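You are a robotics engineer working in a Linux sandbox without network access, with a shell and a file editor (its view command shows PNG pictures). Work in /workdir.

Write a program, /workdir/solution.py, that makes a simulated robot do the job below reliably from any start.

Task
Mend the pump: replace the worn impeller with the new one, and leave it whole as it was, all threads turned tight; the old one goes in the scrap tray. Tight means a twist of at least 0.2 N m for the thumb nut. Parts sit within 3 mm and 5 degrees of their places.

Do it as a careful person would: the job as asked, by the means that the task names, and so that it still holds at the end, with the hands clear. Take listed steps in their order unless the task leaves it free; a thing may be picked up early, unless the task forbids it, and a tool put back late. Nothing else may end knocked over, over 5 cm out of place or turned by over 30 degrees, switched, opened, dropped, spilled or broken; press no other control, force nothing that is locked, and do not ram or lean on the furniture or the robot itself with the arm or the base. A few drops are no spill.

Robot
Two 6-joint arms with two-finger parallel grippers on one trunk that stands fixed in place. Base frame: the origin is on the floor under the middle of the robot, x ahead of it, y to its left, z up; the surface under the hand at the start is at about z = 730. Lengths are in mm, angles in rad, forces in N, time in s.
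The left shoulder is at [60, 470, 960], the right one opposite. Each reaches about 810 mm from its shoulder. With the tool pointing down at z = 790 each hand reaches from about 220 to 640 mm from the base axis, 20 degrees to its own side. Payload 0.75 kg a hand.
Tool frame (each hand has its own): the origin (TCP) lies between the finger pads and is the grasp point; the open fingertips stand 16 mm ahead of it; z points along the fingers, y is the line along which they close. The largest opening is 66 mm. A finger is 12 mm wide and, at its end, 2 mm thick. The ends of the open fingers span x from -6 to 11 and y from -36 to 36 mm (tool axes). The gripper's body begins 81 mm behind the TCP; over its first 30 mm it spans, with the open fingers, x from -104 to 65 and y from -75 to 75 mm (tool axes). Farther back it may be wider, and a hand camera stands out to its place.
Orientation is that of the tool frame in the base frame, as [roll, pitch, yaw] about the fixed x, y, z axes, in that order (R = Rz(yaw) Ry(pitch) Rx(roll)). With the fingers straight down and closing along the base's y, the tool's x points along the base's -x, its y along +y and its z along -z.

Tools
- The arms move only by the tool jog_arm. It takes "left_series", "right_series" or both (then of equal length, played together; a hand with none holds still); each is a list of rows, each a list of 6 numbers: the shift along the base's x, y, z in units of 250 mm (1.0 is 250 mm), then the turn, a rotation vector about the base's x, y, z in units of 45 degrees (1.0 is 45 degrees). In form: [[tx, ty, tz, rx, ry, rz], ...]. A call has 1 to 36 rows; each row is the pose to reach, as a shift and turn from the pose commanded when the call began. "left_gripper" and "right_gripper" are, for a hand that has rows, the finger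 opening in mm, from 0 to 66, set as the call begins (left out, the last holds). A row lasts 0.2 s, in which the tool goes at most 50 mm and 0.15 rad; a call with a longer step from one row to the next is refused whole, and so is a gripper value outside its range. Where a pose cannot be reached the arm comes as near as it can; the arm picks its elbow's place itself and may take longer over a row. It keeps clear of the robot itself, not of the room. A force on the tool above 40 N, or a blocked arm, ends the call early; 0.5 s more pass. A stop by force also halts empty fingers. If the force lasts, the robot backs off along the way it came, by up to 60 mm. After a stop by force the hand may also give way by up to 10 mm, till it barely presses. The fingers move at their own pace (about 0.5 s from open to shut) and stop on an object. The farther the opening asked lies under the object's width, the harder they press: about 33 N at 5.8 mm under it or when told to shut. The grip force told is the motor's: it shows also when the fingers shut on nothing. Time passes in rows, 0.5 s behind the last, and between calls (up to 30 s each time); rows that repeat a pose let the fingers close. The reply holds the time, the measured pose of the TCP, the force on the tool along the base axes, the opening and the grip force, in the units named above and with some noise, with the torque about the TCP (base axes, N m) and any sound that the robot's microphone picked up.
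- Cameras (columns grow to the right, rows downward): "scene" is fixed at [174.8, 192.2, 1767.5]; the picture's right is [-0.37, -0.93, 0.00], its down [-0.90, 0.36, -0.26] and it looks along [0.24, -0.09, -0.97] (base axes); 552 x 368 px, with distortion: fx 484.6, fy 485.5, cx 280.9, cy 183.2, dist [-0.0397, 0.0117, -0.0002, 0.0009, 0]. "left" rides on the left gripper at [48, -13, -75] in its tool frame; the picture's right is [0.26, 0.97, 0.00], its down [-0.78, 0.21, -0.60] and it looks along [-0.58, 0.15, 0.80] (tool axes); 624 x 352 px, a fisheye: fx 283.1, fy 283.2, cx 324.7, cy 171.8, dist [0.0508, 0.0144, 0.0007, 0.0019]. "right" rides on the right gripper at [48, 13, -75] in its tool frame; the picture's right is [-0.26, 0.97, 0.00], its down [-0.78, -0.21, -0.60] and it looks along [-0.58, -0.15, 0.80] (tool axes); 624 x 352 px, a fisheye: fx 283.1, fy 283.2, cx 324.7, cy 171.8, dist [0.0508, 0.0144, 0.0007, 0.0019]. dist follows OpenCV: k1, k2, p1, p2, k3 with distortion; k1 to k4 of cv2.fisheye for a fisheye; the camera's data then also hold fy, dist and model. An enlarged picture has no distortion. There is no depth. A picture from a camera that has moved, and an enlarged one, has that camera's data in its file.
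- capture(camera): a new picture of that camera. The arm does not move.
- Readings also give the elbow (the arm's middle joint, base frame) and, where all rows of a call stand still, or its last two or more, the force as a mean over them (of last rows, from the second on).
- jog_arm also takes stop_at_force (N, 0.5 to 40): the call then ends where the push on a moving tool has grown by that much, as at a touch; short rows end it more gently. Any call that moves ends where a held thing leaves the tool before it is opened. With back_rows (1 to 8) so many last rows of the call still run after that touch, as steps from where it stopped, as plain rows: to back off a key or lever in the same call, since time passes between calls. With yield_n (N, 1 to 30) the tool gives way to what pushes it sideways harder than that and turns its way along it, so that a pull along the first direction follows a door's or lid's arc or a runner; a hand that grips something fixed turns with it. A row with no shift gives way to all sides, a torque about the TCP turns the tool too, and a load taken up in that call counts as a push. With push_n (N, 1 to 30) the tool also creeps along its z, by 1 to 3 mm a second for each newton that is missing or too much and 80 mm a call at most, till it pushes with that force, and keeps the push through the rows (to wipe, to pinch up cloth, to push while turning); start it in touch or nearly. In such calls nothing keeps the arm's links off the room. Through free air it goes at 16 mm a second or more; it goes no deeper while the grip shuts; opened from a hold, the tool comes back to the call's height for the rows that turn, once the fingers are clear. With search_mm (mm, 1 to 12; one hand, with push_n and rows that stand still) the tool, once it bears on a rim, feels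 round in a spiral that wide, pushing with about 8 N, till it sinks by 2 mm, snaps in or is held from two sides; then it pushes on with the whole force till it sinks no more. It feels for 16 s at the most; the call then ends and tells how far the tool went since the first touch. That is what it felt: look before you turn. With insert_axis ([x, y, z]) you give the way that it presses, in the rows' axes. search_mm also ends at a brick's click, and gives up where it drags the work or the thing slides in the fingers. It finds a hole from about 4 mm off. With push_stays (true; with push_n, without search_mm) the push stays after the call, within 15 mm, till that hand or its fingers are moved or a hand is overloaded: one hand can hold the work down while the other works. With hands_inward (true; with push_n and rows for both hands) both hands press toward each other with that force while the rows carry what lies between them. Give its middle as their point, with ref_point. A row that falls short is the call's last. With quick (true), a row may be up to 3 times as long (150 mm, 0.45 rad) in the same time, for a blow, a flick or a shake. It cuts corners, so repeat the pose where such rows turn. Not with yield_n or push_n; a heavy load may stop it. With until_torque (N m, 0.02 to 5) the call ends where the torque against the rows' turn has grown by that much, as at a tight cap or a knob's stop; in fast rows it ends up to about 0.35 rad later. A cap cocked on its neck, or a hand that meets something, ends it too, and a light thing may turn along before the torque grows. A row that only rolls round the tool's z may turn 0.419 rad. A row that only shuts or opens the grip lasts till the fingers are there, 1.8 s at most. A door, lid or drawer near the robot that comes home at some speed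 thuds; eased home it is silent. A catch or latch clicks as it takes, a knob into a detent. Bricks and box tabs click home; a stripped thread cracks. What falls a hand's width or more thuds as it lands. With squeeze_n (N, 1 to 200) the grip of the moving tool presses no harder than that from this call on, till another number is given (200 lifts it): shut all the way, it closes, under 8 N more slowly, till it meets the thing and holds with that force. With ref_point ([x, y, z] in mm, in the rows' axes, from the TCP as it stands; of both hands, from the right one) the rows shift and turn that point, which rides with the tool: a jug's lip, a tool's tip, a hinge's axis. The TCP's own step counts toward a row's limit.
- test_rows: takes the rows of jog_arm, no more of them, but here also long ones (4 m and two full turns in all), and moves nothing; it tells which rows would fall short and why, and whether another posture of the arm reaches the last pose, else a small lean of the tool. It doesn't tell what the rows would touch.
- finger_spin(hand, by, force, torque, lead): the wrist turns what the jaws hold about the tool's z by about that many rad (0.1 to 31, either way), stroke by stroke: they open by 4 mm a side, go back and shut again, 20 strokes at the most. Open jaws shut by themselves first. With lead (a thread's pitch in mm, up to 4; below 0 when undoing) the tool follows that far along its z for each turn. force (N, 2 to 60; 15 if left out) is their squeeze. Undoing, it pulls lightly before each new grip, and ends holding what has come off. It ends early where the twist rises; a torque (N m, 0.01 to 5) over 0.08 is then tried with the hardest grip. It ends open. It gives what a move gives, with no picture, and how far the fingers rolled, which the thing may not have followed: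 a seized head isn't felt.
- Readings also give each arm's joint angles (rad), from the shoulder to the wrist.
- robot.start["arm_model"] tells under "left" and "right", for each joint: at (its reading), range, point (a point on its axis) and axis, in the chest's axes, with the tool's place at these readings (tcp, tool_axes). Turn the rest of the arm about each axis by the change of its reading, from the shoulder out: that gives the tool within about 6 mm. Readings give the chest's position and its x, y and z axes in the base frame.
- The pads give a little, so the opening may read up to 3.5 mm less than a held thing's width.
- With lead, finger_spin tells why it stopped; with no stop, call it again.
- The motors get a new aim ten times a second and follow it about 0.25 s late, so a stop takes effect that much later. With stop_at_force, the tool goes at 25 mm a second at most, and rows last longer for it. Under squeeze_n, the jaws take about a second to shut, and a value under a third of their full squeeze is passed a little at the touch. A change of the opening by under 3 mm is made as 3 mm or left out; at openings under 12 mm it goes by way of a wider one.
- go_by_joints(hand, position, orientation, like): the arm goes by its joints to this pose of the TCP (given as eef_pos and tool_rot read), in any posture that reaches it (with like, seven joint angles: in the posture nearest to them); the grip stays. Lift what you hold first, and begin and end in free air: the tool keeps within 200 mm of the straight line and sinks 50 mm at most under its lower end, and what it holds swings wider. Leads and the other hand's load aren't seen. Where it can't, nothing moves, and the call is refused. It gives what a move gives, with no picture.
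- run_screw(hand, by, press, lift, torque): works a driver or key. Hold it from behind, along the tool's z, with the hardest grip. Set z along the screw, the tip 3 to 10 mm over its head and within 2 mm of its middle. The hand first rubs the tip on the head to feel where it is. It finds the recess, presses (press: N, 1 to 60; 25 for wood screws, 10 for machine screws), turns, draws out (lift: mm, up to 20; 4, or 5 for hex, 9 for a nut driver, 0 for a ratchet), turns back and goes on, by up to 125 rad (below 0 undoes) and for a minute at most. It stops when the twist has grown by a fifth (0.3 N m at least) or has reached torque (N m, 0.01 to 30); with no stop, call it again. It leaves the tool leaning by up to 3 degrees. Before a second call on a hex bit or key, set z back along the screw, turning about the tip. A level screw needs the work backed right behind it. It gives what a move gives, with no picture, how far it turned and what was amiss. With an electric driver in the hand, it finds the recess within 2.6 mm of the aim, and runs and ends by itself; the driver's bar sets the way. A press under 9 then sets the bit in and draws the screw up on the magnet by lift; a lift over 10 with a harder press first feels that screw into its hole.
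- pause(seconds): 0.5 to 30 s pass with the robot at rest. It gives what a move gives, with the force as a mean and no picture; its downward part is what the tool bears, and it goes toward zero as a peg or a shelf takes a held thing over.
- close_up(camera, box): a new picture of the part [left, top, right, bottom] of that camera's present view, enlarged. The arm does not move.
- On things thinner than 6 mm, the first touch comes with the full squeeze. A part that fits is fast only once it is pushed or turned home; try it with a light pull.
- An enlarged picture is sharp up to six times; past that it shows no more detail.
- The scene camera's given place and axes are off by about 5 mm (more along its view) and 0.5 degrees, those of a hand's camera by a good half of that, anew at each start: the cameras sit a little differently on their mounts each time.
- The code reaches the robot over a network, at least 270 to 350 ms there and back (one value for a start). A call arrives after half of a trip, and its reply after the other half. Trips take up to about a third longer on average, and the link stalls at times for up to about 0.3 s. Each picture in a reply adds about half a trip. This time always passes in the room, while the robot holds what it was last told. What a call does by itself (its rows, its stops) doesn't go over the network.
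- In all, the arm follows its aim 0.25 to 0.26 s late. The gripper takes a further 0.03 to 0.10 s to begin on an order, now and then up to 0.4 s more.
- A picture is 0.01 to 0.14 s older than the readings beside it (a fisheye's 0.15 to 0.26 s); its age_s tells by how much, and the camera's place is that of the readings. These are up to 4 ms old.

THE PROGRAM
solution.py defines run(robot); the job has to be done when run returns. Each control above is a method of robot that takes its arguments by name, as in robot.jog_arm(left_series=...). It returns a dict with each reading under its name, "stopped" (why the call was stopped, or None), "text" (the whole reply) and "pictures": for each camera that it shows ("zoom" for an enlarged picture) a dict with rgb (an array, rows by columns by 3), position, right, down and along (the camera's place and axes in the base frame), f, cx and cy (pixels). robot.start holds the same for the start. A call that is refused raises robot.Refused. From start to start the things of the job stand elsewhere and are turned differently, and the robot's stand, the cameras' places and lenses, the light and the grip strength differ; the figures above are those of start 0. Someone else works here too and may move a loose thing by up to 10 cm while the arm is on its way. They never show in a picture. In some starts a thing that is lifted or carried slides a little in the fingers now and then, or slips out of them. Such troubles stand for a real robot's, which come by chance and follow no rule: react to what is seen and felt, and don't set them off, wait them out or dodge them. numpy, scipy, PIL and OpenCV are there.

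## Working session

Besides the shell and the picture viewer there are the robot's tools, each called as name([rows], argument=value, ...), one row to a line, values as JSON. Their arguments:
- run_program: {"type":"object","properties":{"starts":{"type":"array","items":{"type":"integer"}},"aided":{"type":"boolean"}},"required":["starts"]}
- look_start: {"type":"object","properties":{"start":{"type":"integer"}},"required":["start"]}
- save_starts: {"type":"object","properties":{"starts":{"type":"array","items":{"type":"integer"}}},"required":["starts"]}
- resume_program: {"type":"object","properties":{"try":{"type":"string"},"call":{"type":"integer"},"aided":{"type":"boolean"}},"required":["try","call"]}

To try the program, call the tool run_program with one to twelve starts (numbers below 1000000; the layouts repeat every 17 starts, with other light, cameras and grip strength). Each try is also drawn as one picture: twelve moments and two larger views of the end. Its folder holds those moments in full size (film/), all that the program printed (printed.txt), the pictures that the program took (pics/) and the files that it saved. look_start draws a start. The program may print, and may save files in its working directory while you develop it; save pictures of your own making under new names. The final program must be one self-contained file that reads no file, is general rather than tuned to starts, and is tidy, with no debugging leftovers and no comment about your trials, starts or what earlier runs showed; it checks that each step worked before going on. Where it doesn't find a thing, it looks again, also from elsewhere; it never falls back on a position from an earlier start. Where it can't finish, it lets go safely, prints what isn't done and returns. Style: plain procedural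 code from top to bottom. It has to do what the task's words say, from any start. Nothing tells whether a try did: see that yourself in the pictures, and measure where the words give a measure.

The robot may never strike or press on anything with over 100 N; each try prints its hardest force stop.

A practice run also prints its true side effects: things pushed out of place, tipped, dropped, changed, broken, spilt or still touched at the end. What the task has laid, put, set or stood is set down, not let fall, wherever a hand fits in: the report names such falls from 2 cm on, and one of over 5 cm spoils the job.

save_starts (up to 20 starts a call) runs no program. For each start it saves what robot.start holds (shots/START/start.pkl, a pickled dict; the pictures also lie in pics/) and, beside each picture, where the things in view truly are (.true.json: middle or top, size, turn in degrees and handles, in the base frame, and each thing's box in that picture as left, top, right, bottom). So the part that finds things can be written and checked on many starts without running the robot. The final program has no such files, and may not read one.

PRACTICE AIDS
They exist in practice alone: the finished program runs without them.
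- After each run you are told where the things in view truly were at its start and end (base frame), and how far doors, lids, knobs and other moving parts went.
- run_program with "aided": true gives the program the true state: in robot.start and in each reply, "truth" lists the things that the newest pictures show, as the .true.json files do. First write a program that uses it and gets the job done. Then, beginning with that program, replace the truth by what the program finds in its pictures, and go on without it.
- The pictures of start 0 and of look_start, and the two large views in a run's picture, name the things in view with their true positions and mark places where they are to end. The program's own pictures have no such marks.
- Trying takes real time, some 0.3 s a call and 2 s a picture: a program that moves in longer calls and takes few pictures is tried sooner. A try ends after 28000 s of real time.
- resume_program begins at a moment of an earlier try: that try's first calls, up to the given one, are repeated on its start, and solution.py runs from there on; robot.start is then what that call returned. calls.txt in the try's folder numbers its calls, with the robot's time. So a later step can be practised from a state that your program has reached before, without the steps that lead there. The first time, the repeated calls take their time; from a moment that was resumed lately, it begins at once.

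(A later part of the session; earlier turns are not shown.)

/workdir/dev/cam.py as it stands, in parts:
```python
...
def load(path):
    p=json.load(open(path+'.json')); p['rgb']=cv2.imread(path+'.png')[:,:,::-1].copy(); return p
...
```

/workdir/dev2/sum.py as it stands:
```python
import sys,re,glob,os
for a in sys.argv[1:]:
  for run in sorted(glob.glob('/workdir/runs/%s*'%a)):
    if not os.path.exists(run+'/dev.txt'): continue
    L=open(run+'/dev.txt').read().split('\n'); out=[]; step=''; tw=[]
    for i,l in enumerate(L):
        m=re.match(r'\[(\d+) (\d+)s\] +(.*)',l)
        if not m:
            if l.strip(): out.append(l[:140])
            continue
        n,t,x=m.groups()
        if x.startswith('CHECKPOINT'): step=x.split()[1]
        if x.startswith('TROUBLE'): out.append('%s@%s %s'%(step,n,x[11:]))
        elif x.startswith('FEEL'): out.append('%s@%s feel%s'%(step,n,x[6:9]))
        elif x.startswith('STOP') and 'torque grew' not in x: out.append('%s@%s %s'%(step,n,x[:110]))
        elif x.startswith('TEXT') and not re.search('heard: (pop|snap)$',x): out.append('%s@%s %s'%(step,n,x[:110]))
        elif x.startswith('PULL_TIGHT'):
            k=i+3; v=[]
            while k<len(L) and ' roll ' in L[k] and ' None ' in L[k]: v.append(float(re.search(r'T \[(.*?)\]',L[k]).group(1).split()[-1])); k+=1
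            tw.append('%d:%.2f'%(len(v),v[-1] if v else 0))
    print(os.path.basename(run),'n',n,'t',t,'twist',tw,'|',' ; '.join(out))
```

```bash
cd /workdir && cat dev2/wrap.py 2>/dev/null | head -200; cat dev2/lg.sh; python3 dev2/sum.py 033
```

```text
# ================================================================ DEV ONLY
import pickle, time, traceback, os, copy
np.set_printoptions(precision=2, suppress=True, linewidth=170)
LOG, FITS = [], []
DEV = Record(n=0, t=0, fits=0, draw=False, last=None, bench=None)
D6 = np.array([1, 1, 1, 57.3, 57.3, 57.3])


class Proxy:
    def __init__(s, robot):
        s.r = robot; s.start = robot.start; s.Refused = robot.Refused
        s.note('start', {}, robot.start)
    def note(s, name, kw, r):
        DEV.t = r.get('t', DEV.t); DEV.last = r
        d = {k: v for k, v in r.items() if k not in ('pictures',)}
        d['pictures'] = {c: {k: v for k, v in p.items() if k != 'rgb'} for c, p in r.get('pictures', {}).items()}
        for p in r.get('pictures', {}).values(): p['n'] = DEV.n
        LOG.append(dict(n=DEV.n, name=name, kw=kw, r=d))
        if r.get('stopped'): say('STOP', r['stopped'])
        for line in r.get('text', '').split('\n'):
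            if name != 'start' and any(w in line for w in ('sound', 'reach', 'heard', 'slip', 'slid', 'left the')): say('TEXT', line)
    def __getattr__(s, name):
        if name.startswith('__'): raise AttributeError(name)
        f = getattr(s.r, name)
        def g(**kw):
            r = f(**kw); DEV.n += 1; s.note(name, kw, r); return r
        return g


def say(*a):
    with open('dev.txt', 'a') as f: print('[%d %.0fs]' % (DEV.n, DEV.t), *a, file=f)


def tr(name):
    name = name.split()[-1] if 'impeller' not in name else name
    return [(*t['centre'], t['yaw'], t['tilt']) for t in DEV.last.get('truth', []) if 'centre' in t and t['name'].endswith(name)]


def p6(T):
    return '(%.1f %.1f %.1f | h %.1f tilt %.1f %.1f)' % (*T[:3, 3], np.degrees(heading_of(T) if T[2, 2] > 0 else np.arctan2(-T[1, 0], -T[0, 0])), *np.degrees(T[:2, 2]))


_make_view = make_view
def make_view(picture, *a, **k):
    v = _make_view(picture, *a, **k); v.n = picture.get('n', 0); return v


_fit = fit
def fit(view, thing, others, spread, reach=12, find_edges=visible_edges):
    r = _fit(view, thing, others, spread, reach, find_edges); DEV.fits += 1
    name = getattr(thing, 'name', 'fingers')
    say('  fit', DEV.fits, name, 'share %.2f n %d' % (r.share, r.count), p6(r.pose), 'moved', difference(r.pose, thing.pose) * D6, tr(name) or '')
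    b = DEV.bench
    if b is not None and name != 'fingers':
        FITS.append(dict(k=DEV.fits, n=view.n, name=name, pose=thing.pose.copy(), spread=spread, reach=reach, view=view.pose.copy(), result=r, truth=tr(name),
                         fingers=[(f.pose.copy()) for f in view.hiding if f.name == 'fingers'], widths=(b.left.width, b.right.width), held=[a.held and a.held.name for a in (b.left, b.right)],
                         state={t.name: (None if t.pose is None else t.pose.copy(), t.seated, (np.eye(4) if t.seat is None else t.seat.copy())) for t in [b.pump, b.tray, *b.parts]}))
    return r


def _st(arm): return 'F %s T %s w %.1f %.0f' % (arm.force, arm.torque, arm.width, arm.squeeze)
_move, _settle, _roll, _feel, _setf, _cal, _mb = move, settle, roll, feel_for_hole, set_fingers, calibrate, make_bench
def make_bench(robot):
    DEV.bench = _mb(robot); return DEV.bench
def move(arm, goal, *a, **k):
    r = _move(arm, goal, *a, **k)
    say('    move', arm.side, p6(goal), 'off', -difference(goal, tool_pose(arm)) * D6, _st(arm))
    return r
def settle(arm, goal, *a, **k):
    n = DEV.n; r = _settle(arm, goal, *a, **k)
    say('    settle', DEV.n - n, 'off', -difference(goal, tool_pose(arm)) * D6, 'trim', arm.trim * 1e3)
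    return r
def roll(arm, end, opening=None, **k):
    r = _roll(arm, end, opening, **k); say('    roll %.3f at %.3f' % (end, arm.joints[5]), opening, tool_pose(arm)[:3, 3] - DEV.bench.pump.pose[:3, 3], _st(arm)); return r
def feel_for_hole(arm, goal, *a):
    r = _feel(arm, goal, *a); say('    FEEL', a, 'off', -difference(goal, tool_pose(arm)) * D6, _st(arm)); return r
def set_fingers(arm, opening, *a):
    r = _setf(arm, opening, *a); say('    fingers', opening, _st(arm)); return r
def calibrate(arm, bench):
    _cal(arm, bench); say('calib', arm.side, np.degrees(arm.offsets), arm.shift, difference(arm.mount, arm.given_mount) * D6)


def _traced(name):
    f = globals()[name]
    def g(*a, **k):
        say(name.upper(), *[getattr(x, 'name', None) or x.side for x in a if hasattr(x, 'name') or hasattr(x, 'side')])
        try: return f(*a, **k)
        except RuntimeError as e:
            if not hasattr(e, 'told'): say('TROUBLE in', name, e); e.told = 1
            raise
    globals()[name] = g
for _n in ('pick', 'park', 'scrap', 'insert', 'install', 'undo', 'tighten', 'search', 'set_down', 'check_grasp', 'spot_from_afar', 'spot_from_hand', 'recover', 'is_on_seat', 'press_home', 'pull_tight', 'fasten', 'take_off', 'take_off_nut', 'survey', 'withdraw'):
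    if _n in globals(): _traced(_n)


def checkpoint(tag, bench):
    keep = bench.robot
    for a in (bench, bench.left, bench.right): a.robot = None
    pickle.dump((DEV.n, bench), open('state_%s.pkl' % tag, 'wb'))
    for a in (bench, bench.left, bench.right): a.robot = keep
    say('CHECKPOINT', tag, 'call', DEV.n)


_attempt = attempt
def attempt(bench, step, *a):
    DEV.step = getattr(DEV, 'step', -1) + 1
    checkpoint('%02d' % DEV.step, bench)
    return _attempt(bench, step, *a)


def restore(path, robot):
    DEV.n, bench = pickle.load(open(path, 'rb'))
    for a in (bench, bench.left, bench.right): a.robot = robot
    DEV.bench = bench
    return bench


def dev_main(main):
    def run(robot):
        try: main(Proxy(robot))
        except Exception:
            say(traceback.format_exc()); print(traceback.format_exc()[-400:])
        finally: pickle.dump(LOG, open('log.pkl', 'wb')); pickle.dump(FITS, open('fits.pkl', 'wb'))
    return run
#!/bin/bash
# lg.sh run from to [pattern-to-drop]
awk -F'[][ ]' -v a=$2 -v b=$3 '($2>=a&&$2<=b)' /workdir/runs/$1/dev.txt | grep -v -E "\] +(${4:-xxx}) " | sed -E 's/ +/ /g; s/ [0-9]+s\]/]/; s/\.0([,)])/\1/g' | cut -c1-${W:-170}
033_start100 n 624 t 1367 twist ['7:0.35', '9:0.37'] | 07@287 insert the new impeller slipped out of the fingers ; 07@317 feel1.0 ; 08@329 pick the hub cap is not where it was ; 08@348 pick the fingers missed the hub cap ; 08@356 STOP stopped in row 3 (left hand): the force on the tool passed its limit at 40 N (the readings are from after ; 08@357 pick the left arm fell short: stopped in row 3 (left hand): the force on the tool passed its limit at 40 N (the readings are from after the stop); the commanded pose is now the measured one ; 08@372 pick the fingers missed the hub cap ; 09@412 STOP stopped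 in row 6 (left hand): the held thing left the tool; the commanded pose is now the measured one ; 09@412 TEXT stopped in row 6 (left hand): the held thing left the tool; the commanded pose is now the measured one ; 09@413 pick the cover slipped out of the fingers ; 11@501 feel1.0 ; 12@573 feel1.0 ; 12@574 feel1.5
033_start101 n 515 t 1176 twist ['12:0.36', '7:0.35'] | 12@465 feel1.0 ; 12@466 feel1.5
033_start102 n 473 t 1045 twist ['8:0.37', '9:0.35'] | 11@348 feel1.0 ; 11@349 feel1.5 ; 11@350 feel2.0 ; 11@351 feel2.5 ; 11@352 feel3.0 ; 11@353 feel3.5 ; 11@354 feel4.0 ; 12@422 feel1.0
033_start103 n 499 t 1117 twist ['10:0.33', '9:0.38'] | 11@379 feel1.0 ; 12@449 feel1.0
033_start104 n 537 t 1261 twist ['15:0.28', '12:0.38'] | 11@395 feel1.0 ; 11@396 feel1.5 ; 11@397 feel2.0 ; 12@480 feel1.0
033_start105 n 570 t 1344 twist ['9:0.39', '8:0.35'] | 02@102 STOP stopped in row 7 (left hand): the held thing left the tool; the commanded pose is now the measured one ; 02@102 TEXT stopped in row 7 (left hand): the held thing left the tool; the commanded pose is now the measured one ; 02@103 pick the left thumb nut slipped out of the fingers ; 02@117 STOP stopped in row 9 (left hand): the held thing left the tool; the commanded pose is now the measured one ; 02@117 TEXT stopped in row 9 (left hand): the held thing left the tool; the commanded pose is now the measured one ; 02@118 undo the left arm fell short: stopped in row 9 (left hand): the held thing left the tool; the commanded pose is now the measured one ; 12@496 pick the left thumb nut is not where it was
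033_start106 n 513 t 1164 twist ['7:0.38', '8:0.34'] | 07@239 pick the new impeller is not where it was ; 09@343 feel1.0 ; 09@344 feel1.5
033_start107 n 541 t 1214 twist ['8:0.35', '12:0.35'] | 09@325 feel1.0 ; 09@326 feel1.5 ; 09@327 feel2.0 ; 09@328 insert the cover stuck on its way down ; 10@390 feel1.0 ; 10@391 feel1.5 ; 11@416 feel1.0 ; 11@417 feel1.5 ; 12@487 feel1.0
033_start108 n 519 t 1195 twist ['14:0.34', '8:0.35'] | 04@146 STOP stopped in row 5 (left hand): the held thing left the tool; the commanded pose is now the measured one ; 04@146 TEXT heard: thud ; 04@146 TEXT stopped in row 5 (left hand): the held thing left the tool; the commanded pose is now the measured one ; 04@147 park the cover slipped out of the fingers ; 07@276 feel1.0 ; 08@305 feel1.0 ; 10@359 feel1.0 ; 10@360 feel1.5 ; 10@361 feel2.0 ; 10@362 feel2.5 ; 11@389 feel1.0 ; 11@390 feel1.5 ; 11@391 feel2.0 ; 12@465 feel1.0 ; 12@466 feel1.5
033_start109 n 666 t 1615 twist ['11:0.37', '10:0.34'] | 07@243 STOP stopped in row 7 (right hand): the held thing left the tool; the commanded pose is now the measured one ; 07@243 TEXT stopped in row 7 (right hand): the held thing left the tool; the commanded pose is now the measured one ; 07@244 pick the new impeller slipped out of the fingers ; 10@377 feel1.0 ; 10@378 feel1.5 ; 10@379 feel2.0 ; 11@408 feel1.0 ; 11@409 feel1.5 ; 11@425 TEXT heard: thud ; 11@457 tighten the right thumb nut did not take its thread ; 11@461 pick the right thumb nut is not where it was ; 11@508 insert the right thumb nut stuck on its way down ; 11@540 feel1.0
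033_start110 n 497 t 1108 twist ['9:0.34', '9:0.37'] | 07@272 feel1.0
033_start111 n 509 t 1189 twist ['10:0.34', '9:0.33'] | 08@300 feel1.0 ; 08@301 feel1.5 ; 10@357 feel1.0 ; 10@358 feel1.5 ; 10@359 feel2.0 ; 10@360 feel2.5 ; 12@455 feel1.0 ; 12@456 feel1.5 ; 12@457 feel2.0 ; 12@458 feel2.5
```

```bash
cd /workdir && W=190 dev2/lg.sh 033_start109 400 432; echo; W=190 dev2/lg.sh 033_start109 495 562 "fit"
```

```text
[400] fit 89 pump share 0.90 n 247 (471.4 76.9 742.4 | h -0.1 tilt 0.0 -0) moved [ 0.06 0.23 0.27 0. 0.01 -0.02] [(486, 79, 802, -90, 0)]
[400] CHECK_GRASP left
[401] fit 90 right thumb nut share 1.00 n 47 (470.9 9.5 875.1 | h -1.3 tilt 0.0 0.1) moved [-0.41 -0.15 0.09 0.02 -0.01 0. ] [(481, 259, 750, 23, 0), (480, 10, 882, 50, 0)]
[401] fit 91 right thumb nut share 1.00 n 46 (470.6 9.8 875.4 | h -1.3 tilt 0.5 -0.4) moved [-0.71 0.13 0.42 0.45 0.51 0. ] [(481, 259, 750, 23, 0), (480, 10, 882, 50, 0)]
[402] move left (469.0 14.1 889.4 | h -47.5 tilt 9.0 -9.9) off [-0.06 0.38 0.11 -0.14 -0.09 0.22] F [-2.1 1.6 -1.3] T [-0.01 0. 0.02] w 24.5 32
[406] settle 4 off [ 0.04 0.18 0.41 -0.07 -0.17 0.02] trim [ 0.99 0.4 7.52 1.17 -12.98 0.06]
[407] move left (469.0 14.1 881.4 | h -47.5 tilt 9.0 -9.9) off [ 1.45 -2.3 5.51 -0.59 -0.62 0.08] F [-2.9 3. 1.9] T [-0.15 -0.09 0.01] w 24.1 33
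[408] FEEL (1, 0) off [ 0.15 -1.41 5.32 -0.38 -0.15 0.08] F [-5.1 6.6 -1.7] T [-0.03 -0.05 0.03] w 24.1 33
[409] FEEL (1.5, 0) off [-0.06 -0.31 0.63 0.01 0.18 -0.2 ] F [ 3.9 -3.1 7. ] T [0.18 0.14 0. ] w 24.1 33
[410] move left (468.9 13.8 877.9 | h -47.8 tilt 9.0 -9.9) off [-0.1 0. 4.13 0.01 0.18 0. ] F [-8. 8.6 0.3] T [-0.14 -0.06 -0.01] w 24.1 33
[411] fingers 35 F [ 5.2 -6. 1.1] T [0.05 0.13 0.03] w 35.3 0
[412] move left (470.0 12.9 892.3 | h -47.8 tilt 9.3 -10.2) off [ 0.12 0.25 0.49 0.03 -0.12 0.01] F [ 3. -2.1 0.3] T [ 0.02 0.05 -0.01] w 35.3 0
[413] move left (470.0 12.9 922.3 | h -47.8 tilt 9.3 -10.2) off [ 0.13 -0.61 2.3 -0.07 0.09 0.03] F [-3.3 2.5 -1. ] T [-0.07 -0.04 0.05] w 66.1 0
[413] IS_ON_SEAT left right thumb nut
[414] fit 92 pump share 0.76 n 196 (471.9 77.0 742.0 | h -0.6 tilt 0.0 -0) moved [ 0.52 0.02 -0.38 0.01 0.01 -0.55] [(486, 79, 802, -90, 0)]
[415] fit 93 right thumb nut share 0.97 n 66 (470.8 11.5 856.7 | h -0.6 tilt 0.0 0.5) moved [-0.32 0.56 0.72 -0.46 0.04 -0. ] [(481, 259, 750, 23, 0), (479, 13, 864, 57, 0)]
[415] TIGHTEN left right thumb nut
[416] move left (469.6 12.7 913.2 | h -47.6 tilt 8.2 -9) off [ 0.78 -0.45 2.8 -0.22 -0.19 -0.23] F [-0.2 -0.1 -0.1] T [ 0.07 0.1 -0.02] w 66.1 0
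[417] fit 94 pump share 0.80 n 234 (471.9 77.0 742.0 | h -0.2 tilt 0.0 0) moved [ 0.05 0.03 -0.02 -0.01 0. 0.43] [(486, 79, 802, -90, 0)]
[418] move left (470.1 12.7 893.2 | h -47.5 tilt 8.3 -9) off [ 0.26 -0.07 1.41 -0.13 -0.12 0.16] F [ 4.9 -6.2 1.7] T [0.06 0.12 0.03] w 31.8 0
[419] move left (470.1 12.7 871.2 | h -47.5 tilt 8.3 -9) off [ 0.52 -0.99 -0.47 0.05 0.03 -0.22] F [ 1.1 -0.8 0.5] T [ 0.05 0.08 -0.02] w 31.8 0
[421] settle 2 off [0.01 0.11 0.03 0.31 0.25 0.18] trim [ 1.11 -1.81 14.43 1.54 -16.28 -0.42]
[422] roll 2.850 at 2.837 32 [ -1.22 -65.05 125.88] F [ 6.6 -7.5 0.5] T [0.07 0.1 0.02] w 31.8 0
[423] fingers 22 F [ 6.9 -6.7 1.1] T [ 0.08 0.23 -0.06] w 24.1 7
[424] roll -2.850 at -2.845 None [ -3.63 -65.53 126.38] F [ 6.1 -6.7 0.7] T [0.07 0.09 0.02] w 22.4 1
[425] TEXT heard: thud
[425] roll 2.850 at 2.835 32 [ -1.61 -65.75 130.87] F [ 0.6 -2. 0.3] T [-0.09 -0.03 0.05] w 32.5 0
[426] fingers 22 F [ 5.4 -6.6 0.8] T [ 0.11 0.13 -0.02] w 22.4 0
[427] roll -2.850 at -2.844 None [ -1.63 -64.43 127.77] F [ 3.3 -4.1 -0.2] T [ 0. -0.01 0.04] w 22.4 0
[428] roll 2.850 at 2.835 32 [ -0.4 -66.26 133.57] F [ 4.1 -5.3 1.5] T [0.13 0.07 0. ] w 32.5 0
[429] fingers 22 F [-0.1 -0.5 0.2] T [-0.08 -0.04 -0.01] w 22.4 0
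[430] roll -2.850 at -2.843 None [ -1.31 -65.65 132.37] F [ 1.2 -2.4 -0.3] T [-0.06 -0.03 0.02] w 22.4 0
[431] roll 2.850 at 2.837 32 [ -1.72 -65.04 129.97] F [-2.8 2.5 -1. ] T [-0.1 -0.07 0.02] w 32.5 0
[432] fingers 22 F [ 2.9 -3.2 0.5] T [0.04 0.08 0. ] w 22.4 0

[495] move left (319.4 -15.1 781.9 | h -61.1 tilt 6.3 -11.4) off [-0.74 0.89 1.02 -0.01 0.15 0.1 ] F [-1.4 3.8 0.3] T [-0.09 -0.03 -0.01] w 38.8 0
[496] move left (319.4 -15.1 765.9 | h -61.1 tilt 6.3 -11.4) off [ 0.28 -0.48 1.07 -0.34 -0.08 0.13] F [ 0.6 -2.2 -1.2] T [0.07 0. 0.01] w 38.8 0
[496] settle 0 off [ 0.28 -0.48 1.07 -0.34 -0.08 0.13] trim [ 1.36 -0.63 7.69 0.33 -11.41 1.11]
[497] fingers 0 F [ 0.9 -1.4 0.5] T [ 0.03 0.02 -0.01] w 24.5 33
[498] move left (319.5 -15.5 782.0 | h -61.0 tilt 6.4 -11.8) off [-0.51 0.27 -1.24 0.05 0.16 0.08] F [ 1.2 -2.5 -1.4] T [ 0.02 0.01 -0.02] w 24.5 33
[498] INSERT left
[499] move left (319.0 -15.3 924.0 | h -60.9 tilt 6.2 -11.7) off [ 0.05 1.74 -1.33 0.13 0.12 0.05] F [ 0.9 -2. -0.6] T [ 0.11 0.04 -0.01] w 24.5 33
[500] move left (470.4 12.5 924.0 | h -47.5 tilt 8.9 -10) off [ 0.92 -1.43 4.55 -0.05 -0.04 0.1 ] F [-6.5 7.6 -3. ] T [-0.1 -0.07 0.06] w 24.5 33
[501] move left (470.4 12.5 900.6 | h -47.5 tilt 8.9 -10) off [ 0.71 -0.57 1.29 -0.14 -0.11 0.14] F [-4.5 5.8 -3.5] T [-0.09 -0.07 0.02] w 24.5 33
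[502] CHECK_GRASP left
[504] move left (469.1 13.4 889.5 | h -47.5 tilt 8.9 -9.9) off [ 0.84 -0.97 1.63 -0.22 -0.17 -0.33] F [-0.9 0.8 -1.9] T [-0.07 -0.08 -0.01] w 24.5 33
[506] settle 2 off [-0.07 0.23 0.33 0.06 0.14 0.17] trim [ 1.26 -2.91 12.11 -0.27 -14.88 0.52]
[507] move left (469.1 13.4 881.5 | h -47.5 tilt 8.9 -9.9) off [ 0.1 -0.32 -0.97 -0.02 -0.22 0.01] F [ 0.3 -0.4 -1.9] T [-0.07 -0.04 -0.03] w 24.5 33
[508] move left (469.2 13.1 878.0 | h -47.5 tilt 8.9 -9.9) off [ 1.22 -1.02 7.03 -0.35 -0.28 0.01] F [-1.9 1. 2.3] T [0.15 0.19 0.02] w 24.5 33
[508] TROUBLE in insert the right thumb nut stuck on its way down
[508] RECOVER
[509] move left (470.4 12.1 905.0 | h -47.5 tilt 9.1 -10.2) off [ 0.56 -1.19 -0.21 -0.14 -0.19 -0.07] F [-1.3 1.4 -0.8] T [-0.06 -0.07 -0.02] w 24.5 33
[510] move left (471.0 10.9 924.0 | h -47.6 tilt 9.3 -10.4) off [ 1.07 -0.11 -1.46 0.16 -0.01 0.06] F [ 6.2 -7.2 1.3] T [0.07 0.11 0.06] w 24.5 34
[510] FASTEN right thumb nut
[510] INSTALL right thumb nut
[510] PARK left right thumb nut
[511] move left (359.0 -15.2 924.0 | h -46.1 tilt 9.1 -9.7) off [-0.67 0.6 0.44 -0.18 -0.08 0.02] F [ 0. 1.8 -0.8] T [-0.03 -0.03 0. ] w 24.5 33
[512] move left (359.0 -15.2 795.9 | h -46.1 tilt 9.1 -9.7) off [-0.62 -0.97 -0.65 -0.04 0.01 0.01] F [ 2. -4.1 -1.3] T [0.12 0.06 0.03] w 24.5 34
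[512] SET_DOWN left
[512] CHECK_GRASP left
[514] move left (359.2 -16.3 792.1 | h 11.1 tilt 13.0 2.4) off [-1.16 1.25 -2.19 -0.11 0.44 -0.11] F [-0.7 2.5 -1.8] T [-0.07 0.01 0. ] w 24.5 33
[515] move left (359.2 -16.3 783.1 | h 11.1 tilt 13.0 2.4) off [-0.45 -0.53 -0.27 -0.46 0.15 -0.32] F [ 1.3 -3.5 -1.8] T [-0.03 -0.06 -0.02] w 24.5 33
[516] move left (359.2 -16.3 774.1 | h 11.1 tilt 13.0 2.4) off [-0.56 -0.22 1.74 -0.24 0.19 -0.26] F [ 0.5 -1.3 -0.9] T [0.06 0.04 0.02] w 24.5 33
[517] move left (359.2 -16.3 763.1 | h 11.1 tilt 13.0 2.4) off [ 0.74 -1.41 4.15 -0.61 -0.04 -0.35] F [ 2.2 -3.6 0.3] T [0.08 0.08 0.02] w 24.5 33
[518] fingers 39 F [ 3. -5.8 -0.9] T [ 0.11 0.01 -0.03] w 39.5 0
[519] move left (359.7 -17.9 778.4 | h 10.9 tilt 13.2 1.6) off [-0.49 -1.02 -0.61 -0.37 0.18 -0.37] F [ 4. -6.7 -0.4] T [0.12 0.07 0.02] w 39.5 0
[520] move left (359.7 -17.9 808.4 | h 10.9 tilt 13.2 1.6) off [-0.88 -0.18 -0.07 -0.37 0.18 -0.28] F [-0.1 -2.1 -0.6] T [-0.01 0.01 -0.02] w 66.1 0
[521] PICK left right thumb nut
[522] move left (359.6 -17.9 807.8 | h 11.2 tilt 12.3 2.4) off [ 0.26 -1.37 1.16 -0.41 -0. -0.41] F [ 3.9 -5.6 -0.8] T [0.08 0.05 0. ] w 66.1 0
[524] move left (359.2 -17.9 782.1 | h 11.2 tilt 12.3 2.4) off [-0.66 0.66 0.89 -0.16 0.27 -0.06] F [-4.3 6.7 -0.4] T [-0.12 -0.06 -0.03] w 38.8 0
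[525] move left (359.2 -17.9 766.1 | h 11.2 tilt 12.3 2.4) off [-0.66 -0.51 1.81 -0.24 0.02 0.03] F [-2.8 4.6 0.2] T [0.09 0.02 0.01] w 38.8 0
[526] settle 1 off [-0.06 -0.4 -0.68 -0.51 -0.02 -0.14] trim [ 2.11 0.68 5.65 -5.93 -7.44 3.99]
[527] fingers 0 F [ 3.4 -6.2 -0.6] T [0.08 0.06 0.05] w 24.5 34
[528] move left (359.4 -18.8 780.4 | h 11.2 tilt 12.4 1.7) off [-0.49 -0.32 -1.62 -0.13 0.1 -0.26] F [-0.6 0.8 -0.7] T [-0.08 -0.07 -0.04] w 24.5 34
[528] INSERT left
[529] move left (358.9 -19.1 924.0 | h 10.9 tilt 12.3 1.5) off [ 0.42 1.1 -3.06 0.16 0.08 0.2 ] F [ 0.4 -1.5 -1.3] T [-0.03 0. -0.02] w 24.5 33
[530] move left (468.7 14.3 924.0 | h -47.4 tilt 8.0 -9.7) off [ 0.82 -0.35 0.75 0.3 -0.28 0.09] F [ 2.6 -2.8 -0.1] T [0.02 0.04 0. ] w 24.1 34
[531] move left (468.7 14.3 899.5 | h -47.4 tilt 8.0 -9.7) off [ 0.93 -0.63 0.64 0.3 -0.27 0.01] F [-1.3 1.5 -1.4] T [-0.07 -0.06 0. ] w 24.1 33
[532] CHECK_GRASP left
[534] move left (468.4 14.3 888.2 | h -47.4 tilt 8.0 -9.7) off [ 1.03 -0.89 0.81 0.15 -0.36 0.04] F [ 5.4 -6.8 0.4] T [0.04 0.1 0.01] w 24.1 32
[538] settle 4 off [ 1.04 -0.8 2.91 -0.03 -0.15 0.09] trim [ 0.89 -3.94 12.16 -0.79 -13.87 0.11]
[539] move left (468.4 14.3 880.2 | h -47.4 tilt 8.0 -9.7) off [ 0. 0.15 4.41 -0.17 -0.34 -0. ] F [-4.8 5.6 -1.4] T [-0.06 -0.07 0.01] w 24.1 33
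[540] FEEL (1, 0) off [-0.1 0.16 0.11 0.08 -0.28 -0.26] F [-2.5 2.4 -2.6] T [-0.1 -0.08 0. ] w 24.1 34
[541] move left (468.3 14.5 876.7 | h -47.7 tilt 7.9 -9.7) off [ 0.3 -0.7 3.02 -0.28 -0.21 -0.06] F [ 5.8 -5.4 4.8] T [0.13 0.1 0.01] w 24.1 33
[542] fingers 35 F [ 4.6 -3.8 1.5] T [0.08 0.1 0.02] w 35.3 0
[543] move left (468.7 13.8 891.7 | h -47.7 tilt 8.2 -10.1) off [ 0.22 1.05 -0.71 0.28 0.02 -0.09] F [-3.4 4.9 -2.1] T [-0.09 -0.02 -0.01] w 35.3 0
[544] move left (468.7 13.8 921.7 | h -47.7 tilt 8.2 -10.1) off [ 0.14 -0.81 2.7 0.03 -0.12 -0.14] F [-1.2 1. -0.8] T [-0.02 0.06 0.03] w 66.1 0
[544] IS_ON_SEAT left right thumb nut
[546] TIGHTEN left right thumb nut
[547] move left (468.2 13.7 914.5 | h -47.6 tilt 7.9 -8.6) off [ 1.04 0.1 -3.47 0.3 -0.09 0.01] F [ 7.8 -7.6 1.7] T [ 0.07 0.13 -0.06] w 66.1 0
[549] move left (467.8 13.9 894.7 | h -47.6 tilt 7.9 -8.6) off [ 0.56 -0.17 0.51 -0.04 -0.22 0.03] F [-0.4 -0.9 -0.8] T [-0.08 -0.06 0.01] w 31.8 0
[550] move left (467.8 13.9 872.7 | h -47.6 tilt 7.9 -8.6) off [-0.4 -0.47 1.32 -0.23 -0.09 0.01] F [ 1.6 -1.6 0.2] T [-0.04 0.02 0.02] w 31.8 0
[551] settle 1 off [-0.2 0.04 0.82 -0.23 -0.09 0.01] trim [ 0.61 -5.49 13.95 0.38 -14.49 0.06]
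[552] roll 2.850 at 2.845 32 [ -1.64 -63.08 123.09] F [ 4.4 -3.7 -1.1] T [-0.01 -0.07 0. ] w 31.8 0
[553] fingers 22 F [ 2.3 -1.2 -0.8] T [ 0.01 -0.02 -0.03] w 23.8 8
[554] roll -2.850 at -2.844 None [ -1.33 -63.99 128.58] F [-2.4 2. -1.5] T [-0.06 -0.12 0.01] w 23.4 7
[555] roll 2.850 at 2.832 32 [ -1.82 -64.89 128.99] F [ 6.2 -7.1 0.9] T [0.14 0.05 0.01] w 31.5 0
[556] fingers 22 F [ 7.8 -7.3 1.4] T [ 0.05 0.2 -0.14] w 25.2 16
[557] roll -2.850 at -2.845 None [ -0.42 -65.18 128.18] F [ 8.4 -8.4 3.3] T [0.1 0.03 0. ] w 24.8 15
[558] roll 2.850 at 2.838 32 [ -1.02 -64.59 130.09] F [ 1.6 -2.5 0.4] T [-0.04 -0.06 -0.01] w 31.8 0
[559] fingers 22 F [-1.3 -0.6 -0.7] T [-0.13 -0.04 0. ] w 25.2 16
[560] roll -2.850 at -2.844 None [ -0.82 -64.89 128.98] F [ 6.9 -7.8 -0.3] T [0.07 0.09 0.05] w 24.8 16
[561] roll 2.850 at 2.841 32 [ -1.73 -64.49 129.08] F [ 5.2 -5.4 0.3] T [0.02 0.06 0.01] w 31.8 0
[562] fingers 22 F [ 4.3 -4.6 0.9] T [0.12 0.04 0.04] w 24.8 12
```

```bash
cd /workdir && cat dev2/pic.py; ls runs/033_start109/pics | wc -l; ls runs/033_start109/pics | grep -E "^(41|42|46)"; grep -n -E "^ *(42[0-6]) " runs/033_start109/calls.txt | cut -c1-250
```

```text
exec(open('/workdir/dev2/off.py').read())
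# pic.py run:n,n ... -> raw pictures by call number
ims=[]
for a in sys.argv[1:]:
    run,ks=a.split(':'); run='runs/'+run; records(run); P=_runs[run][0]
    for k in ks.split(','):
        p=P[int(k)]; im=cv2.imread(p['file']); s=min(624/im.shape[1],368/im.shape[0]); im=cv2.resize(im,None,fx=s,fy=s,interpolation=cv2.INTER_AREA)
        cv2.putText(im,'%s %s'%(run[5:],k),(3,14),cv2.FONT_HERSHEY_SIMPLEX,.45,(0,255,255),1); ims.append(im)
grid(ims,2 if len(ims)<5 else 3)
248
418_left.json
418_left.png
419_left.json
419_left.png
465_left.json
465_left.png
466_zoom.json
466_zoom.png
468_left.json
468_left.png
420:420 948.0 s jog_arm
421:421 949.4 s jog_arm
422:422 952.5 s jog_arm
423:423 954.2 s jog_arm
424:424 963.4 s jog_arm
425:425 967.7 s jog_arm
426:426 969.4 s jog_arm
```

```bash
cd /workdir && python3 - <<'E'
import pickle
L=pickle.load(open('runs/033_start109/log.pkl','rb'))
for e in L:
    if 421<=e['n']<=426:
        print(e['n'],e['name'],{k:(len(v) if isinstance(v,list) else v) for k,v in e['kw'].items()})
        print(e['r']['text'][:700]); print([ (t['name'],t.get('centre'),t.get('tilt')) for t in e['r'].get('truth',[]) if 'nut' in t['name']])
E
```

```text
421 jog_arm {'left_series': 3}
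t: 949.4
left_eef_pos: [477.7, 13.2, 871.6]
left_tool_rot: [3.126, 0.208, 2.269]
left_ft_force: [-4.9, 5.8, -2.3]
left_torque: [-0.06, -0.08, 0.01]
left_grip_width: 31.8
left_grip_force: 0.0
left_joint angles: [0.833, 0.948, 0.0, 0.688, -0.009, 1.299, -0.038]
left_elbow: [246.9, 264.0, 1086.9]
right_eef_pos: [340.3, -599.2, 1011.0]
right_tool_rot: [-3.114, -0.012, 2.733]
right_ft_force: [-0.4, -0.4, -0.7]
right_torque: [0.01, -0.02, -0.01]
right_grip_width: 66.1
right_grip_force: 0.1
right_joint angles: [-0.414, -0.143, 0.0, 1.899, -0.03, 1.4, -0.002]
right_elbow: [75.2, -476.0, 1264.9]
left joints allow a turn about the tool's z of: [2.967, -2.967]
chest position: [0.0, -0.2, 960.1]
chest a
[('thumb nut', [481.0, 259.0, 750.0], 0), ('thumb nut', [479.0, 13.0, 864.0], 0)]
422 jog_arm {'left_series': 11, 'left_gripper': 32.0}
t: 952.5
left_eef_pos: [478.3, 12.3, 868.2]
left_tool_rot: [-3.074, -0.202, -1.142]
left_ft_force: [6.6, -7.5, 0.5]
left_torque: [0.07, 0.1, 0.02]
left_grip_width: 31.8
left_grip_force: 0.0
left_joint angles: [0.831, 0.948, 0.0, 0.702, -0.003, 1.278, 2.838]
left_elbow: [248.0, 264.1, 1087.0]
right_eef_pos: [340.3, -599.2, 1011.0]
right_tool_rot: [-3.114, -0.012, 2.733]
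right_ft_force: [-0.2, 0.1, -0.5]
right_torque: [-0.01, -0.02, -0.01]
right_grip_width: 66.1
right_grip_force: 0.1
right_joint angles: [-0.414, -0.143, 0.0, 1.899, -0.03, 1.4, -0.002]
right_elbow: [75.2, -476.0, 1264.9]
left joints allow a turn about the tool's z of: [5.76, -0.175]
chest position: [0.0, -0.2, 960.1]
chest axes
[('thumb nut', [481.0, 259.0, 750.0], 0), ('thumb nut', [479.0, 13.0, 864.0], 0)]
423 jog_arm {'left_series': 3, 'left_gripper': 22.0}
t: 954.2
left_eef_pos: [477.5, 12.3, 867.4]
left_tool_rot: [-3.077, -0.204, -1.133]
left_ft_force: [6.9, -6.7, 1.1]
left_mean force: [6.11, -6.33, 1.58]
left_torque: [0.08, 0.23, -0.06]
left_grip_width: 24.1
left_grip_force: 6.9
left_joint angles: [0.831, 0.946, 0.0, 0.707, -0.002, 1.274, 2.845]
left_elbow: [247.0, 263.9, 1087.2]
right_eef_pos: [340.3, -599.2, 1011.0]
right_tool_rot: [-3.114, -0.012, 2.733]
right_ft_force: [-0.1, -0.1, 0.1]
right_mean force: [0.11, -0.05, 0.01]
right_torque: [-0.03, 0.0, 0.0]
right_grip_width: 66.1
right_grip_force: 0.2
right_joint angles: [-0.414, -0.143, 0.0, 1.899, -0.03, 1.4, -0.002]
right_elbow: [75.2, -476.0, 1264.9]
left joints allow a turn about the 
[('thumb nut', [481.0, 259.0, 750.0], 0), ('thumb nut', [479.0, 13.0, 864.0], 0)]
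424 jog_arm {'until_torque': 0.08, 'left_series': 32}
t: 963.4
left_eef_pos: [475.9, 11.8, 868.7]
left_tool_rot: [3.08, -0.207, -0.531]
left_ft_force: [6.1, -6.7, 0.7]
left_torque: [0.07, 0.09, 0.02]
left_grip_width: 22.4
left_grip_force: 1.0
left_joint angles: [0.834, 0.939, 0.0, 0.717, -0.003, 1.269, -2.845]
left_elbow: [246.2, 264.9, 1089.0]
right_eef_pos: [340.3, -599.2, 1011.0]
right_tool_rot: [-3.114, -0.012, 2.733]
right_ft_force: [0.2, 0.4, 1.3]
right_torque: [-0.01, -0.01, 0.04]
right_grip_width: 66.1
right_grip_force: 0.0
right_joint angles: [-0.414, -0.143, 0.0, 1.899, -0.03, 1.4, -0.002]
right_elbow: [75.2, -476.0, 1264.9]
left joints allow a turn about the tool's z of: [0.175, -5.76]
chest position: [0.0, -0.2, 960.1]
chest axes: [
[('thumb nut', [481.0, 259.0, 750.0], 0), ('thumb nut', [469.0, 17.0, 863.0], 71)]
425 jog_arm {'left_series': 17, 'left_gripper': 32.0}
t: 967.7
left_eef_pos: [477.9, 11.6, 873.2]
left_tool_rot: [-3.07, -0.209, -1.147]
left_ft_force: [0.6, -2.0, 0.3]
left_torque: [-0.09, -0.03, 0.05]
left_grip_width: 32.5
left_grip_force: 0.0
left_joint angles: [0.833, 0.939, 0.0, 0.703, -0.003, 1.278, 2.834]
left_elbow: [246.9, 264.9, 1088.8]
right_eef_pos: [340.3, -599.2, 1011.0]
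right_tool_rot: [-3.112, -0.012, 2.733]
right_ft_force: [0.1, 0.1, 0.7]
right_torque: [0.01, -0.01, -0.02]
right_grip_width: 66.1
right_grip_force: 0.2
right_joint angles: [-0.414, -0.143, 0.0, 1.899, -0.03, 1.4, -0.002]
right_elbow: [75.2, -476.0, 1264.9]
left joints allow a turn about the tool's z of: [5.76, -0.175]
chest position: [0.0, -0.2, 960.1]
chest axes:
[('thumb nut', [481.0, 259.0, 750.0], 0), ('thumb nut', [329.0, -15.0, 750.0], 0)]
426 jog_arm {'left_series': 3, 'left_gripper': 22.0}
t: 969.4
left_eef_pos: [478.3, 11.8, 872.9]
left_tool_rot: [-3.072, -0.212, -1.135]
left_ft_force: [5.4, -6.6, 0.8]
left_mean force: [4.63, -5.08, 0.76]
left_torque: [0.11, 0.13, -0.02]
left_grip_width: 22.4
left_grip_force: 0.0
left_joint angles: [0.833, 0.937, 0.0, 0.705, -0.005, 1.276, 2.847]
left_elbow: [246.9, 264.9, 1088.8]
right_eef_pos: [340.3, -599.2, 1011.0]
right_tool_rot: [-3.112, -0.012, 2.733]
right_ft_force: [-0.6, -0.1, 0.5]
right_mean force: [0.02, -0.02, -0.01]
right_torque: [-0.02, 0.03, 0.01]
right_grip_width: 66.1
right_grip_force: 0.2
right_joint angles: [-0.414, -0.143, 0.0, 1.899, -0.03, 1.4, -0.002]
right_elbow: [75.2, -476.0, 1264.9]
left joints allow a turn about t
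[('thumb nut', [481.0, 259.0, 750.0], 0), ('thumb nut', [329.0, -15.0, 750.0], 0)]
```

```bash
cd /workdir && cat dev2/x12.py; grep CHECKPOINT runs/033_start109/dev.txt; grep -h -c "" runs/033_start109/calls.txt; grep -h "roll -2.850" runs/033_start10[0-4]/dev.txt | grep None | head -30 | cut -c1-150
```

```text
def experiment(robot):
    np.set_printoptions(precision=3)
    bench = restore('/workdir/runs/024_start3/state_07.pkl', robot)
    arm=bench.right
    arm.held=altered(bench.new,heavy=True); arm.grasp=np.eye(4)
    take_readings(arm, robot.start); anchor(arm)
    rng=np.random.default_rng(0)
    out=[]
    for k in range(10):
        x=618+rng.uniform(-10,50)
        try:
            lean=lean_for(arm,upright([x,-135,742]),True)
            move(arm,hand_pose([x,-135,800],0.4,lean),25)
            move(arm,hand_pose([x,-135,924],0.4,lean),25)
            z=tool_pose(arm)[2,3]-924
            move(arm,hand_pose([450,-60,924],0.7,lean))
            out.append('%.0f:%.2f:%.0f'%(x,lean,z))
        except RuntimeError as e:
            out.append('%.0f:%s'%(x,str(e)[:70]))
            if 'slipped' in str(e): break
    print(out)
run = dev_main(experiment)
[0 0s] CHECKPOINT 00 call 0
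[19 44s] CHECKPOINT 01 call 19
[65 177s] CHECKPOINT 02 call 65
[110 302s] CHECKPOINT 03 call 110
[131 346s] CHECKPOINT 04 call 131
[151 388s] CHECKPOINT 05 call 151
[172 431s] CHECKPOINT 06 call 172
[234 556s] CHECKPOINT 07 call 234
[301 702s] CHECKPOINT 08 call 301
[326 749s] CHECKPOINT 09 call 326
[355 804s] CHECKPOINT 10 call 355
[385 875s] CHECKPOINT 11 call 385
[594 1436s] CHECKPOINT 12 call 594
[664 1608s] CHECKPOINT 13 call 664
666
[517 1049s]     roll -2.850 at -2.843 None [ -0.13 -65.66 132.12] F [-0.3  1.  -0.6] T [0.06 0.09 0.05] w 24.6 16
[520 1064s]     roll -2.850 at -2.843 None [ -0.04 -65.96 131.21] F [ 3.8 -2.5  0.7] T [0.21 0.08 0.02] w 24.6 18
[523 1078s]     roll -2.850 at -2.847 None [ -0.34 -66.06 130.51] F [ 1.1 -2.6  0.4] T [0.18 0.06 0.  ] w 25.0 19
[526 1097s]     roll -2.850 at -2.842 None [  0.25 -66.27 131.82] F [ 2.5 -1.   0.3] T [0.14 0.08 0.04] w 25.1 19
[529 1115s]     roll -2.850 at -2.842 None [  0.45 -66.29 130.35] F [ 2.2 -2.7  0.5] T [0.03 0.06 0.05] w 25.1 19
[532 1132s]     roll -2.850 at -2.839 None [ -0.05 -66.27 129.62] F [ 1.4 -1.5 -0.2] T [0.07 0.12 0.04] w 24.5 18
[535 1146s]     roll -2.850 at -2.841 None [ -0.33 -65.77 129.61] F [-1.6  2.4  0.1] T [0.04 0.09 0.02] w 24.5 16
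[539 1158s]     roll -2.850 at -0.980 None [ -0.73 -65.66 129.27] F [-1.4  1.7 -0.4] T [0.11 0.02 0.03] w 24.5 16
[588 1249s]     roll -2.850 at -2.844 None [  1.    65.86 129.19] F [-0.6 -0.3 -0.2] T [0.03 0.03 0.02] w 24.9 19
[591 1266s]     roll -2.850 at -2.843 None [  0.11  66.17 128.58] F [-2.3 -0.2 -0.1] T [ 0.08 -0.18  0.05] w 24.6 15
[594 1281s]     roll -2.850 at -2.839 None [  0.02  66.29 128.64] F [-1.3  1.2  0.1] T [0.04 0.   0.07] w 24.6 16
[597 1300s]     roll -2.850 at -2.834 None [  0.5   66.05 128.2 ] F [-0.8  1.1 -0.9] T [-0.2  -0.05  0.11] w 24.8 19
[600 1316s]     roll -2.850 at -2.835 None [ -0.08  66.38 128.06] F [ 0.1 -0.8 -1. ] T [-0.06  0.1   0.04] w 25.0 22
[603 1329s]     roll -2.850 at -2.846 None [  0.12  66.38 127.55] F [ 1.9 -2.7  0.7] T [ 0.05 -0.16  0.02] w 25.1 22
[607 1342s]     roll -2.850 at -0.862 None [  0.43  66.78 127.85] F [ 2. -2.  0.] T [-0.07  0.12  0.07] w 24.6 18
[411 884s]     roll -2.850 at -2.837 None [ -1.15 -65.73 131.41] F [-1.1  2.5  0. ] T [-0.13  0.06  0.02] w 24.5 17
[414 899s]     roll -2.850 at -2.836 None [ -1.65 -65.35 131.72] F [ 0.  -1.3 -0.2] T [0.   0.13 0.06] w 24.5 16
[417 914s]     roll -2.850 at -2.838 None [ -1.56 -65.45 131.4 ] F [-0.9  0.1  0.4] T [0.05 0.23 0.04] w 24.5 16
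[420 928s]     roll -2.850 at -2.836 None [ -1.54 -65.25 129.82] F [ 7.3 -7.3  6.1] T [0.13 0.22 0.02] w 24.5 16
[423 944s]     roll -2.850 at -2.837 None [ -1.14 -65.24 130.44] F [ 1.9 -1.9  2.4] T [-0.11  0.01  0.02] w 24.5 16
[426 960s]     roll -2.850 at -2.841 None [ -1.56 -65.23 131.01] F [ 6.9 -6.3  7.1] T [0.15 0.16 0.05] w 24.5 16
[430 974s]     roll -2.850 at -0.748 None [ -1.66 -64.96 132.61] F [ 2.6 -1.8 -0.8] T [0.09 0.1  0.02] w 24.5 16
[480 1066s]     roll -2.850 at -2.841 None [  0.29  66.35 129.39] F [-0.8  1.  -0.1] T [-0.02 -0.12  0.  ] w 25.0 19
[483 1079s]     roll -2.850 at -2.842 None [  0.2   66.46 128.69] F [ 0.8 -1.2  0.4] T [0.05 0.   0.04] w 25.0 20
[486 1094s]     roll -2.850 at -2.845 None [ -0.52  66.72 128.67] F [-3.7  3.  -1.3] T [ 0.01 -0.08 -0.03] w 24.8 15
[489 1112s]     roll -2.850 at -2.843 None [  0.07  66.44 128.76] F [ 0.6 -0.7  0.1] T [0.22 0.08 0.  ] w 24.5 16
[492 1125s]     roll -2.850 at -2.844 None [  0.18  66.44 128.46] F [ 2.  -1.1 -0.2] T [0.16 0.1  0.04] w 24.5 16
[495 1138s]     roll -2.850 at -2.842 None [ -0.14  66.44 128.35] F [ 1.1 -0.7  0.3] T [ 0.18  0.05 -0.02] w 25.0 16
[499 1152s]     roll -2.850 at -1.865 None [  0.46  66.66 128.34] F [-1.2  0.6 -0.1] T [-0.14 -0.16  0.02] w 25.0 19
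[369 766s]     roll -2.850 at -2.841 None [ -0.54 -65.8  128.91] F [-3.   3.4 -0.7] T [-0.08 -0.18  0.01] w 24.9 23
```

```bash
cd /workdir && cat dev2/aims.py; cat dev2/off.py | head -60
```

```text
exec(open('/workdir/dev2/off.py').read())
np.set_printoptions(precision=3,suppress=True,linewidth=170)
run,side,a,b_=sys.argv[1],sys.argv[2],int(sys.argv[3]),int(sys.argv[4])
L=pickle.load(open('/workdir/runs/%s/log.pkl'%run,'rb'))
class R: start=L[0]['r']
arm=make_arm(R,side); cmd=None
for e in L[1:]:
    kw,r=e['kw'],e['r']
    if e['name']=='go_by_joints' and kw['hand']==side:
        cmd=read_pose({side+'_eef_pos':kw['position'],side+'_tool_rot':kw['orientation']},side)
    elif e['name']=='jog_arm' and side+'_series' in kw:
        rows=np.array(kw[side+'_series'])*([250]*3+[np.pi/4]*3); q=np.array(r[side+'_joint angles'])[JOINTS]
        if a<=e['n']<=b_:
            print(e['n'],'measured',q,'model',backward(arm,read_pose(r,side),q),r[side+'_ft_force'])
            if len(sys.argv)>5:
                for row in rows: print('        ',backward(arm,nudged(cmd,row),q))
            else: print('    aim     ',backward(arm,nudged(cmd,rows[-1]),q))
        cmd=nudged(cmd,rows[-1])
# offline helpers: load pictures of a run as views
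import glob,pickle,json,os,sys
exec(''.join(open(f).read() for f in sorted(glob.glob('/workdir/src/p*.py'))))
np.set_printoptions(precision=2,suppress=True,linewidth=170)
def load_run(run):
    L=pickle.load(open(run+'/log.pkl','rb'))
    files=sorted(glob.glob(run+'/pics/*.png'),key=lambda f:int(os.path.basename(f).split('_')[0]))
    files=[f for f in files if not os.path.basename(f).startswith('000')]
    P=[l for l in L[1:] if l['r']['pictures']]
    assert len(P)==len(files),(len(P),len(files))
    out={}; w={}
    for l in L:
        for s in('left','right'):
            if s+'_grip_width' in l['r']: w[s]=l['r'][s+'_grip_width']
        l['w']=dict(w)
    for l,f in zip(P,files):
        p=dict(list(l['r']['pictures'].values())[0]); p['file']=f; p['w']=l['w']; p['n']=l['n']; p['camera']=l['kw']['camera']; p['truth']=l['r'].get('truth')
        out[int(os.path.basename(f).split('_')[0])]=p
    return out
def rgb(p):
    p=dict(p); p['rgb']=cv2.imread(p['file'])[:,:,::-1].copy(); return p
def arm_view(arm,p):
    p=rgb(p); arm.width=p['w'][arm.side]
    tool=make_pose(-arm.camera_shift)@given_pose(p)@inverse(arm.given_mount)
    arm.joints=joints_for(arm,tool)
    return hand_view(arm,p)
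def rectify(view,centre,half,px=8,tick=5):
    s=np.arange(-half*px,half*px+1)/px
    g=np.stack([*np.meshgrid(-s,-s)[::-1],np.zeros((len(s),)*2)],-1)+centre
    im=np.clip(255*(np.clip(sample(view.image,project(view,g)),0,255)/255)**0.7,0,255).astype(np.uint8)[:,:,::-1].copy()
    for k in range(-(half//tick)*tick,half+1,tick):
        c=int((k+half)*px); m=int(half*px)
        cv2.line(im,(c,m-4),(c,m+4),(0,0,255) if k%(2*tick)==0 else (255,0,0),1); cv2.line(im,(m-4,c),(m+4,c),(0,0,255) if k%(2*tick)==0 else (255,0,0),1)
    return im
def circ(view,centre,r0,dr=1.2):
    """fit a level circle at centre height: returns centre shift and radius"""
    c=np.array(centre,float); r=r0
    for it in range(3):
        d=np.c_[circle(1,120),np.zeros(120)]; o=np.arange(-dr,dr+1e-6,dr/30)
        pts=c+d[:,None]*(r+o)[None,:,None]
        uv=project(view,pts); pr=sample(view.image,uv); s=length(pr[:,2:]-pr[:,:-2]); k=s.argmax(1); e=o[1:-1][k]; w=np.minimum(s.max(1),np.percentile(s.max(1),60))*in_picture(view,uv[:,30])*(k>0)*(k<len(o)-3)
        w=w*np.isinf(cast(view.hiding,view.pose[:3,3],unit(pts[:,30]-view.pose[:3,3]))[0])
        A=np.c_[d[:,:2],np.ones(120)]; x=np.zeros(3)
        for sc in (1,.5,.25,.12,.12):
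            ww=w/(1+((e-A@x)/sc)**2)**2; x=np.linalg.solve(A.T@(A*ww[:,None])+1e-6*np.eye(3),A.T@(ww*e))
        c[:2]+=x[:2]; r+=x[2]
    return np.r_[c[:2]-np.array(centre)[:2],r,np.mean((np.abs(e-A@x)<.15)&(w>0))]
def grid(ims,cols,out='/workdir/v.png'):
    H=max(i.shape[0] for i in ims); W=max(i.shape[1] for i in ims)
    o=np.zeros((H*((len(ims)+cols-1)//cols),W*cols,3),np.uint8)
    for k,i in enumerate(ims): o[k//cols*H:k//cols*H+i.shape[0],k%cols*W:k%cols*W+i.shape[1]]=i
    cv2.imwrite(out,o)
class _R:
    start=pickle.load(open('/workdir/shots/0/start.pkl','rb'))
_runs={}
def records(run):
    if run not in _runs: _runs[run]=({p['n']:p for p in load_run(run).values()},pickle.load(open(run+'/fits.pkl','rb')))
    return _runs[run][1]
def rebuild(run,f):
    records(run); p=rgb(_runs[run][0][f['n']]); b=make_bench(_R)
```

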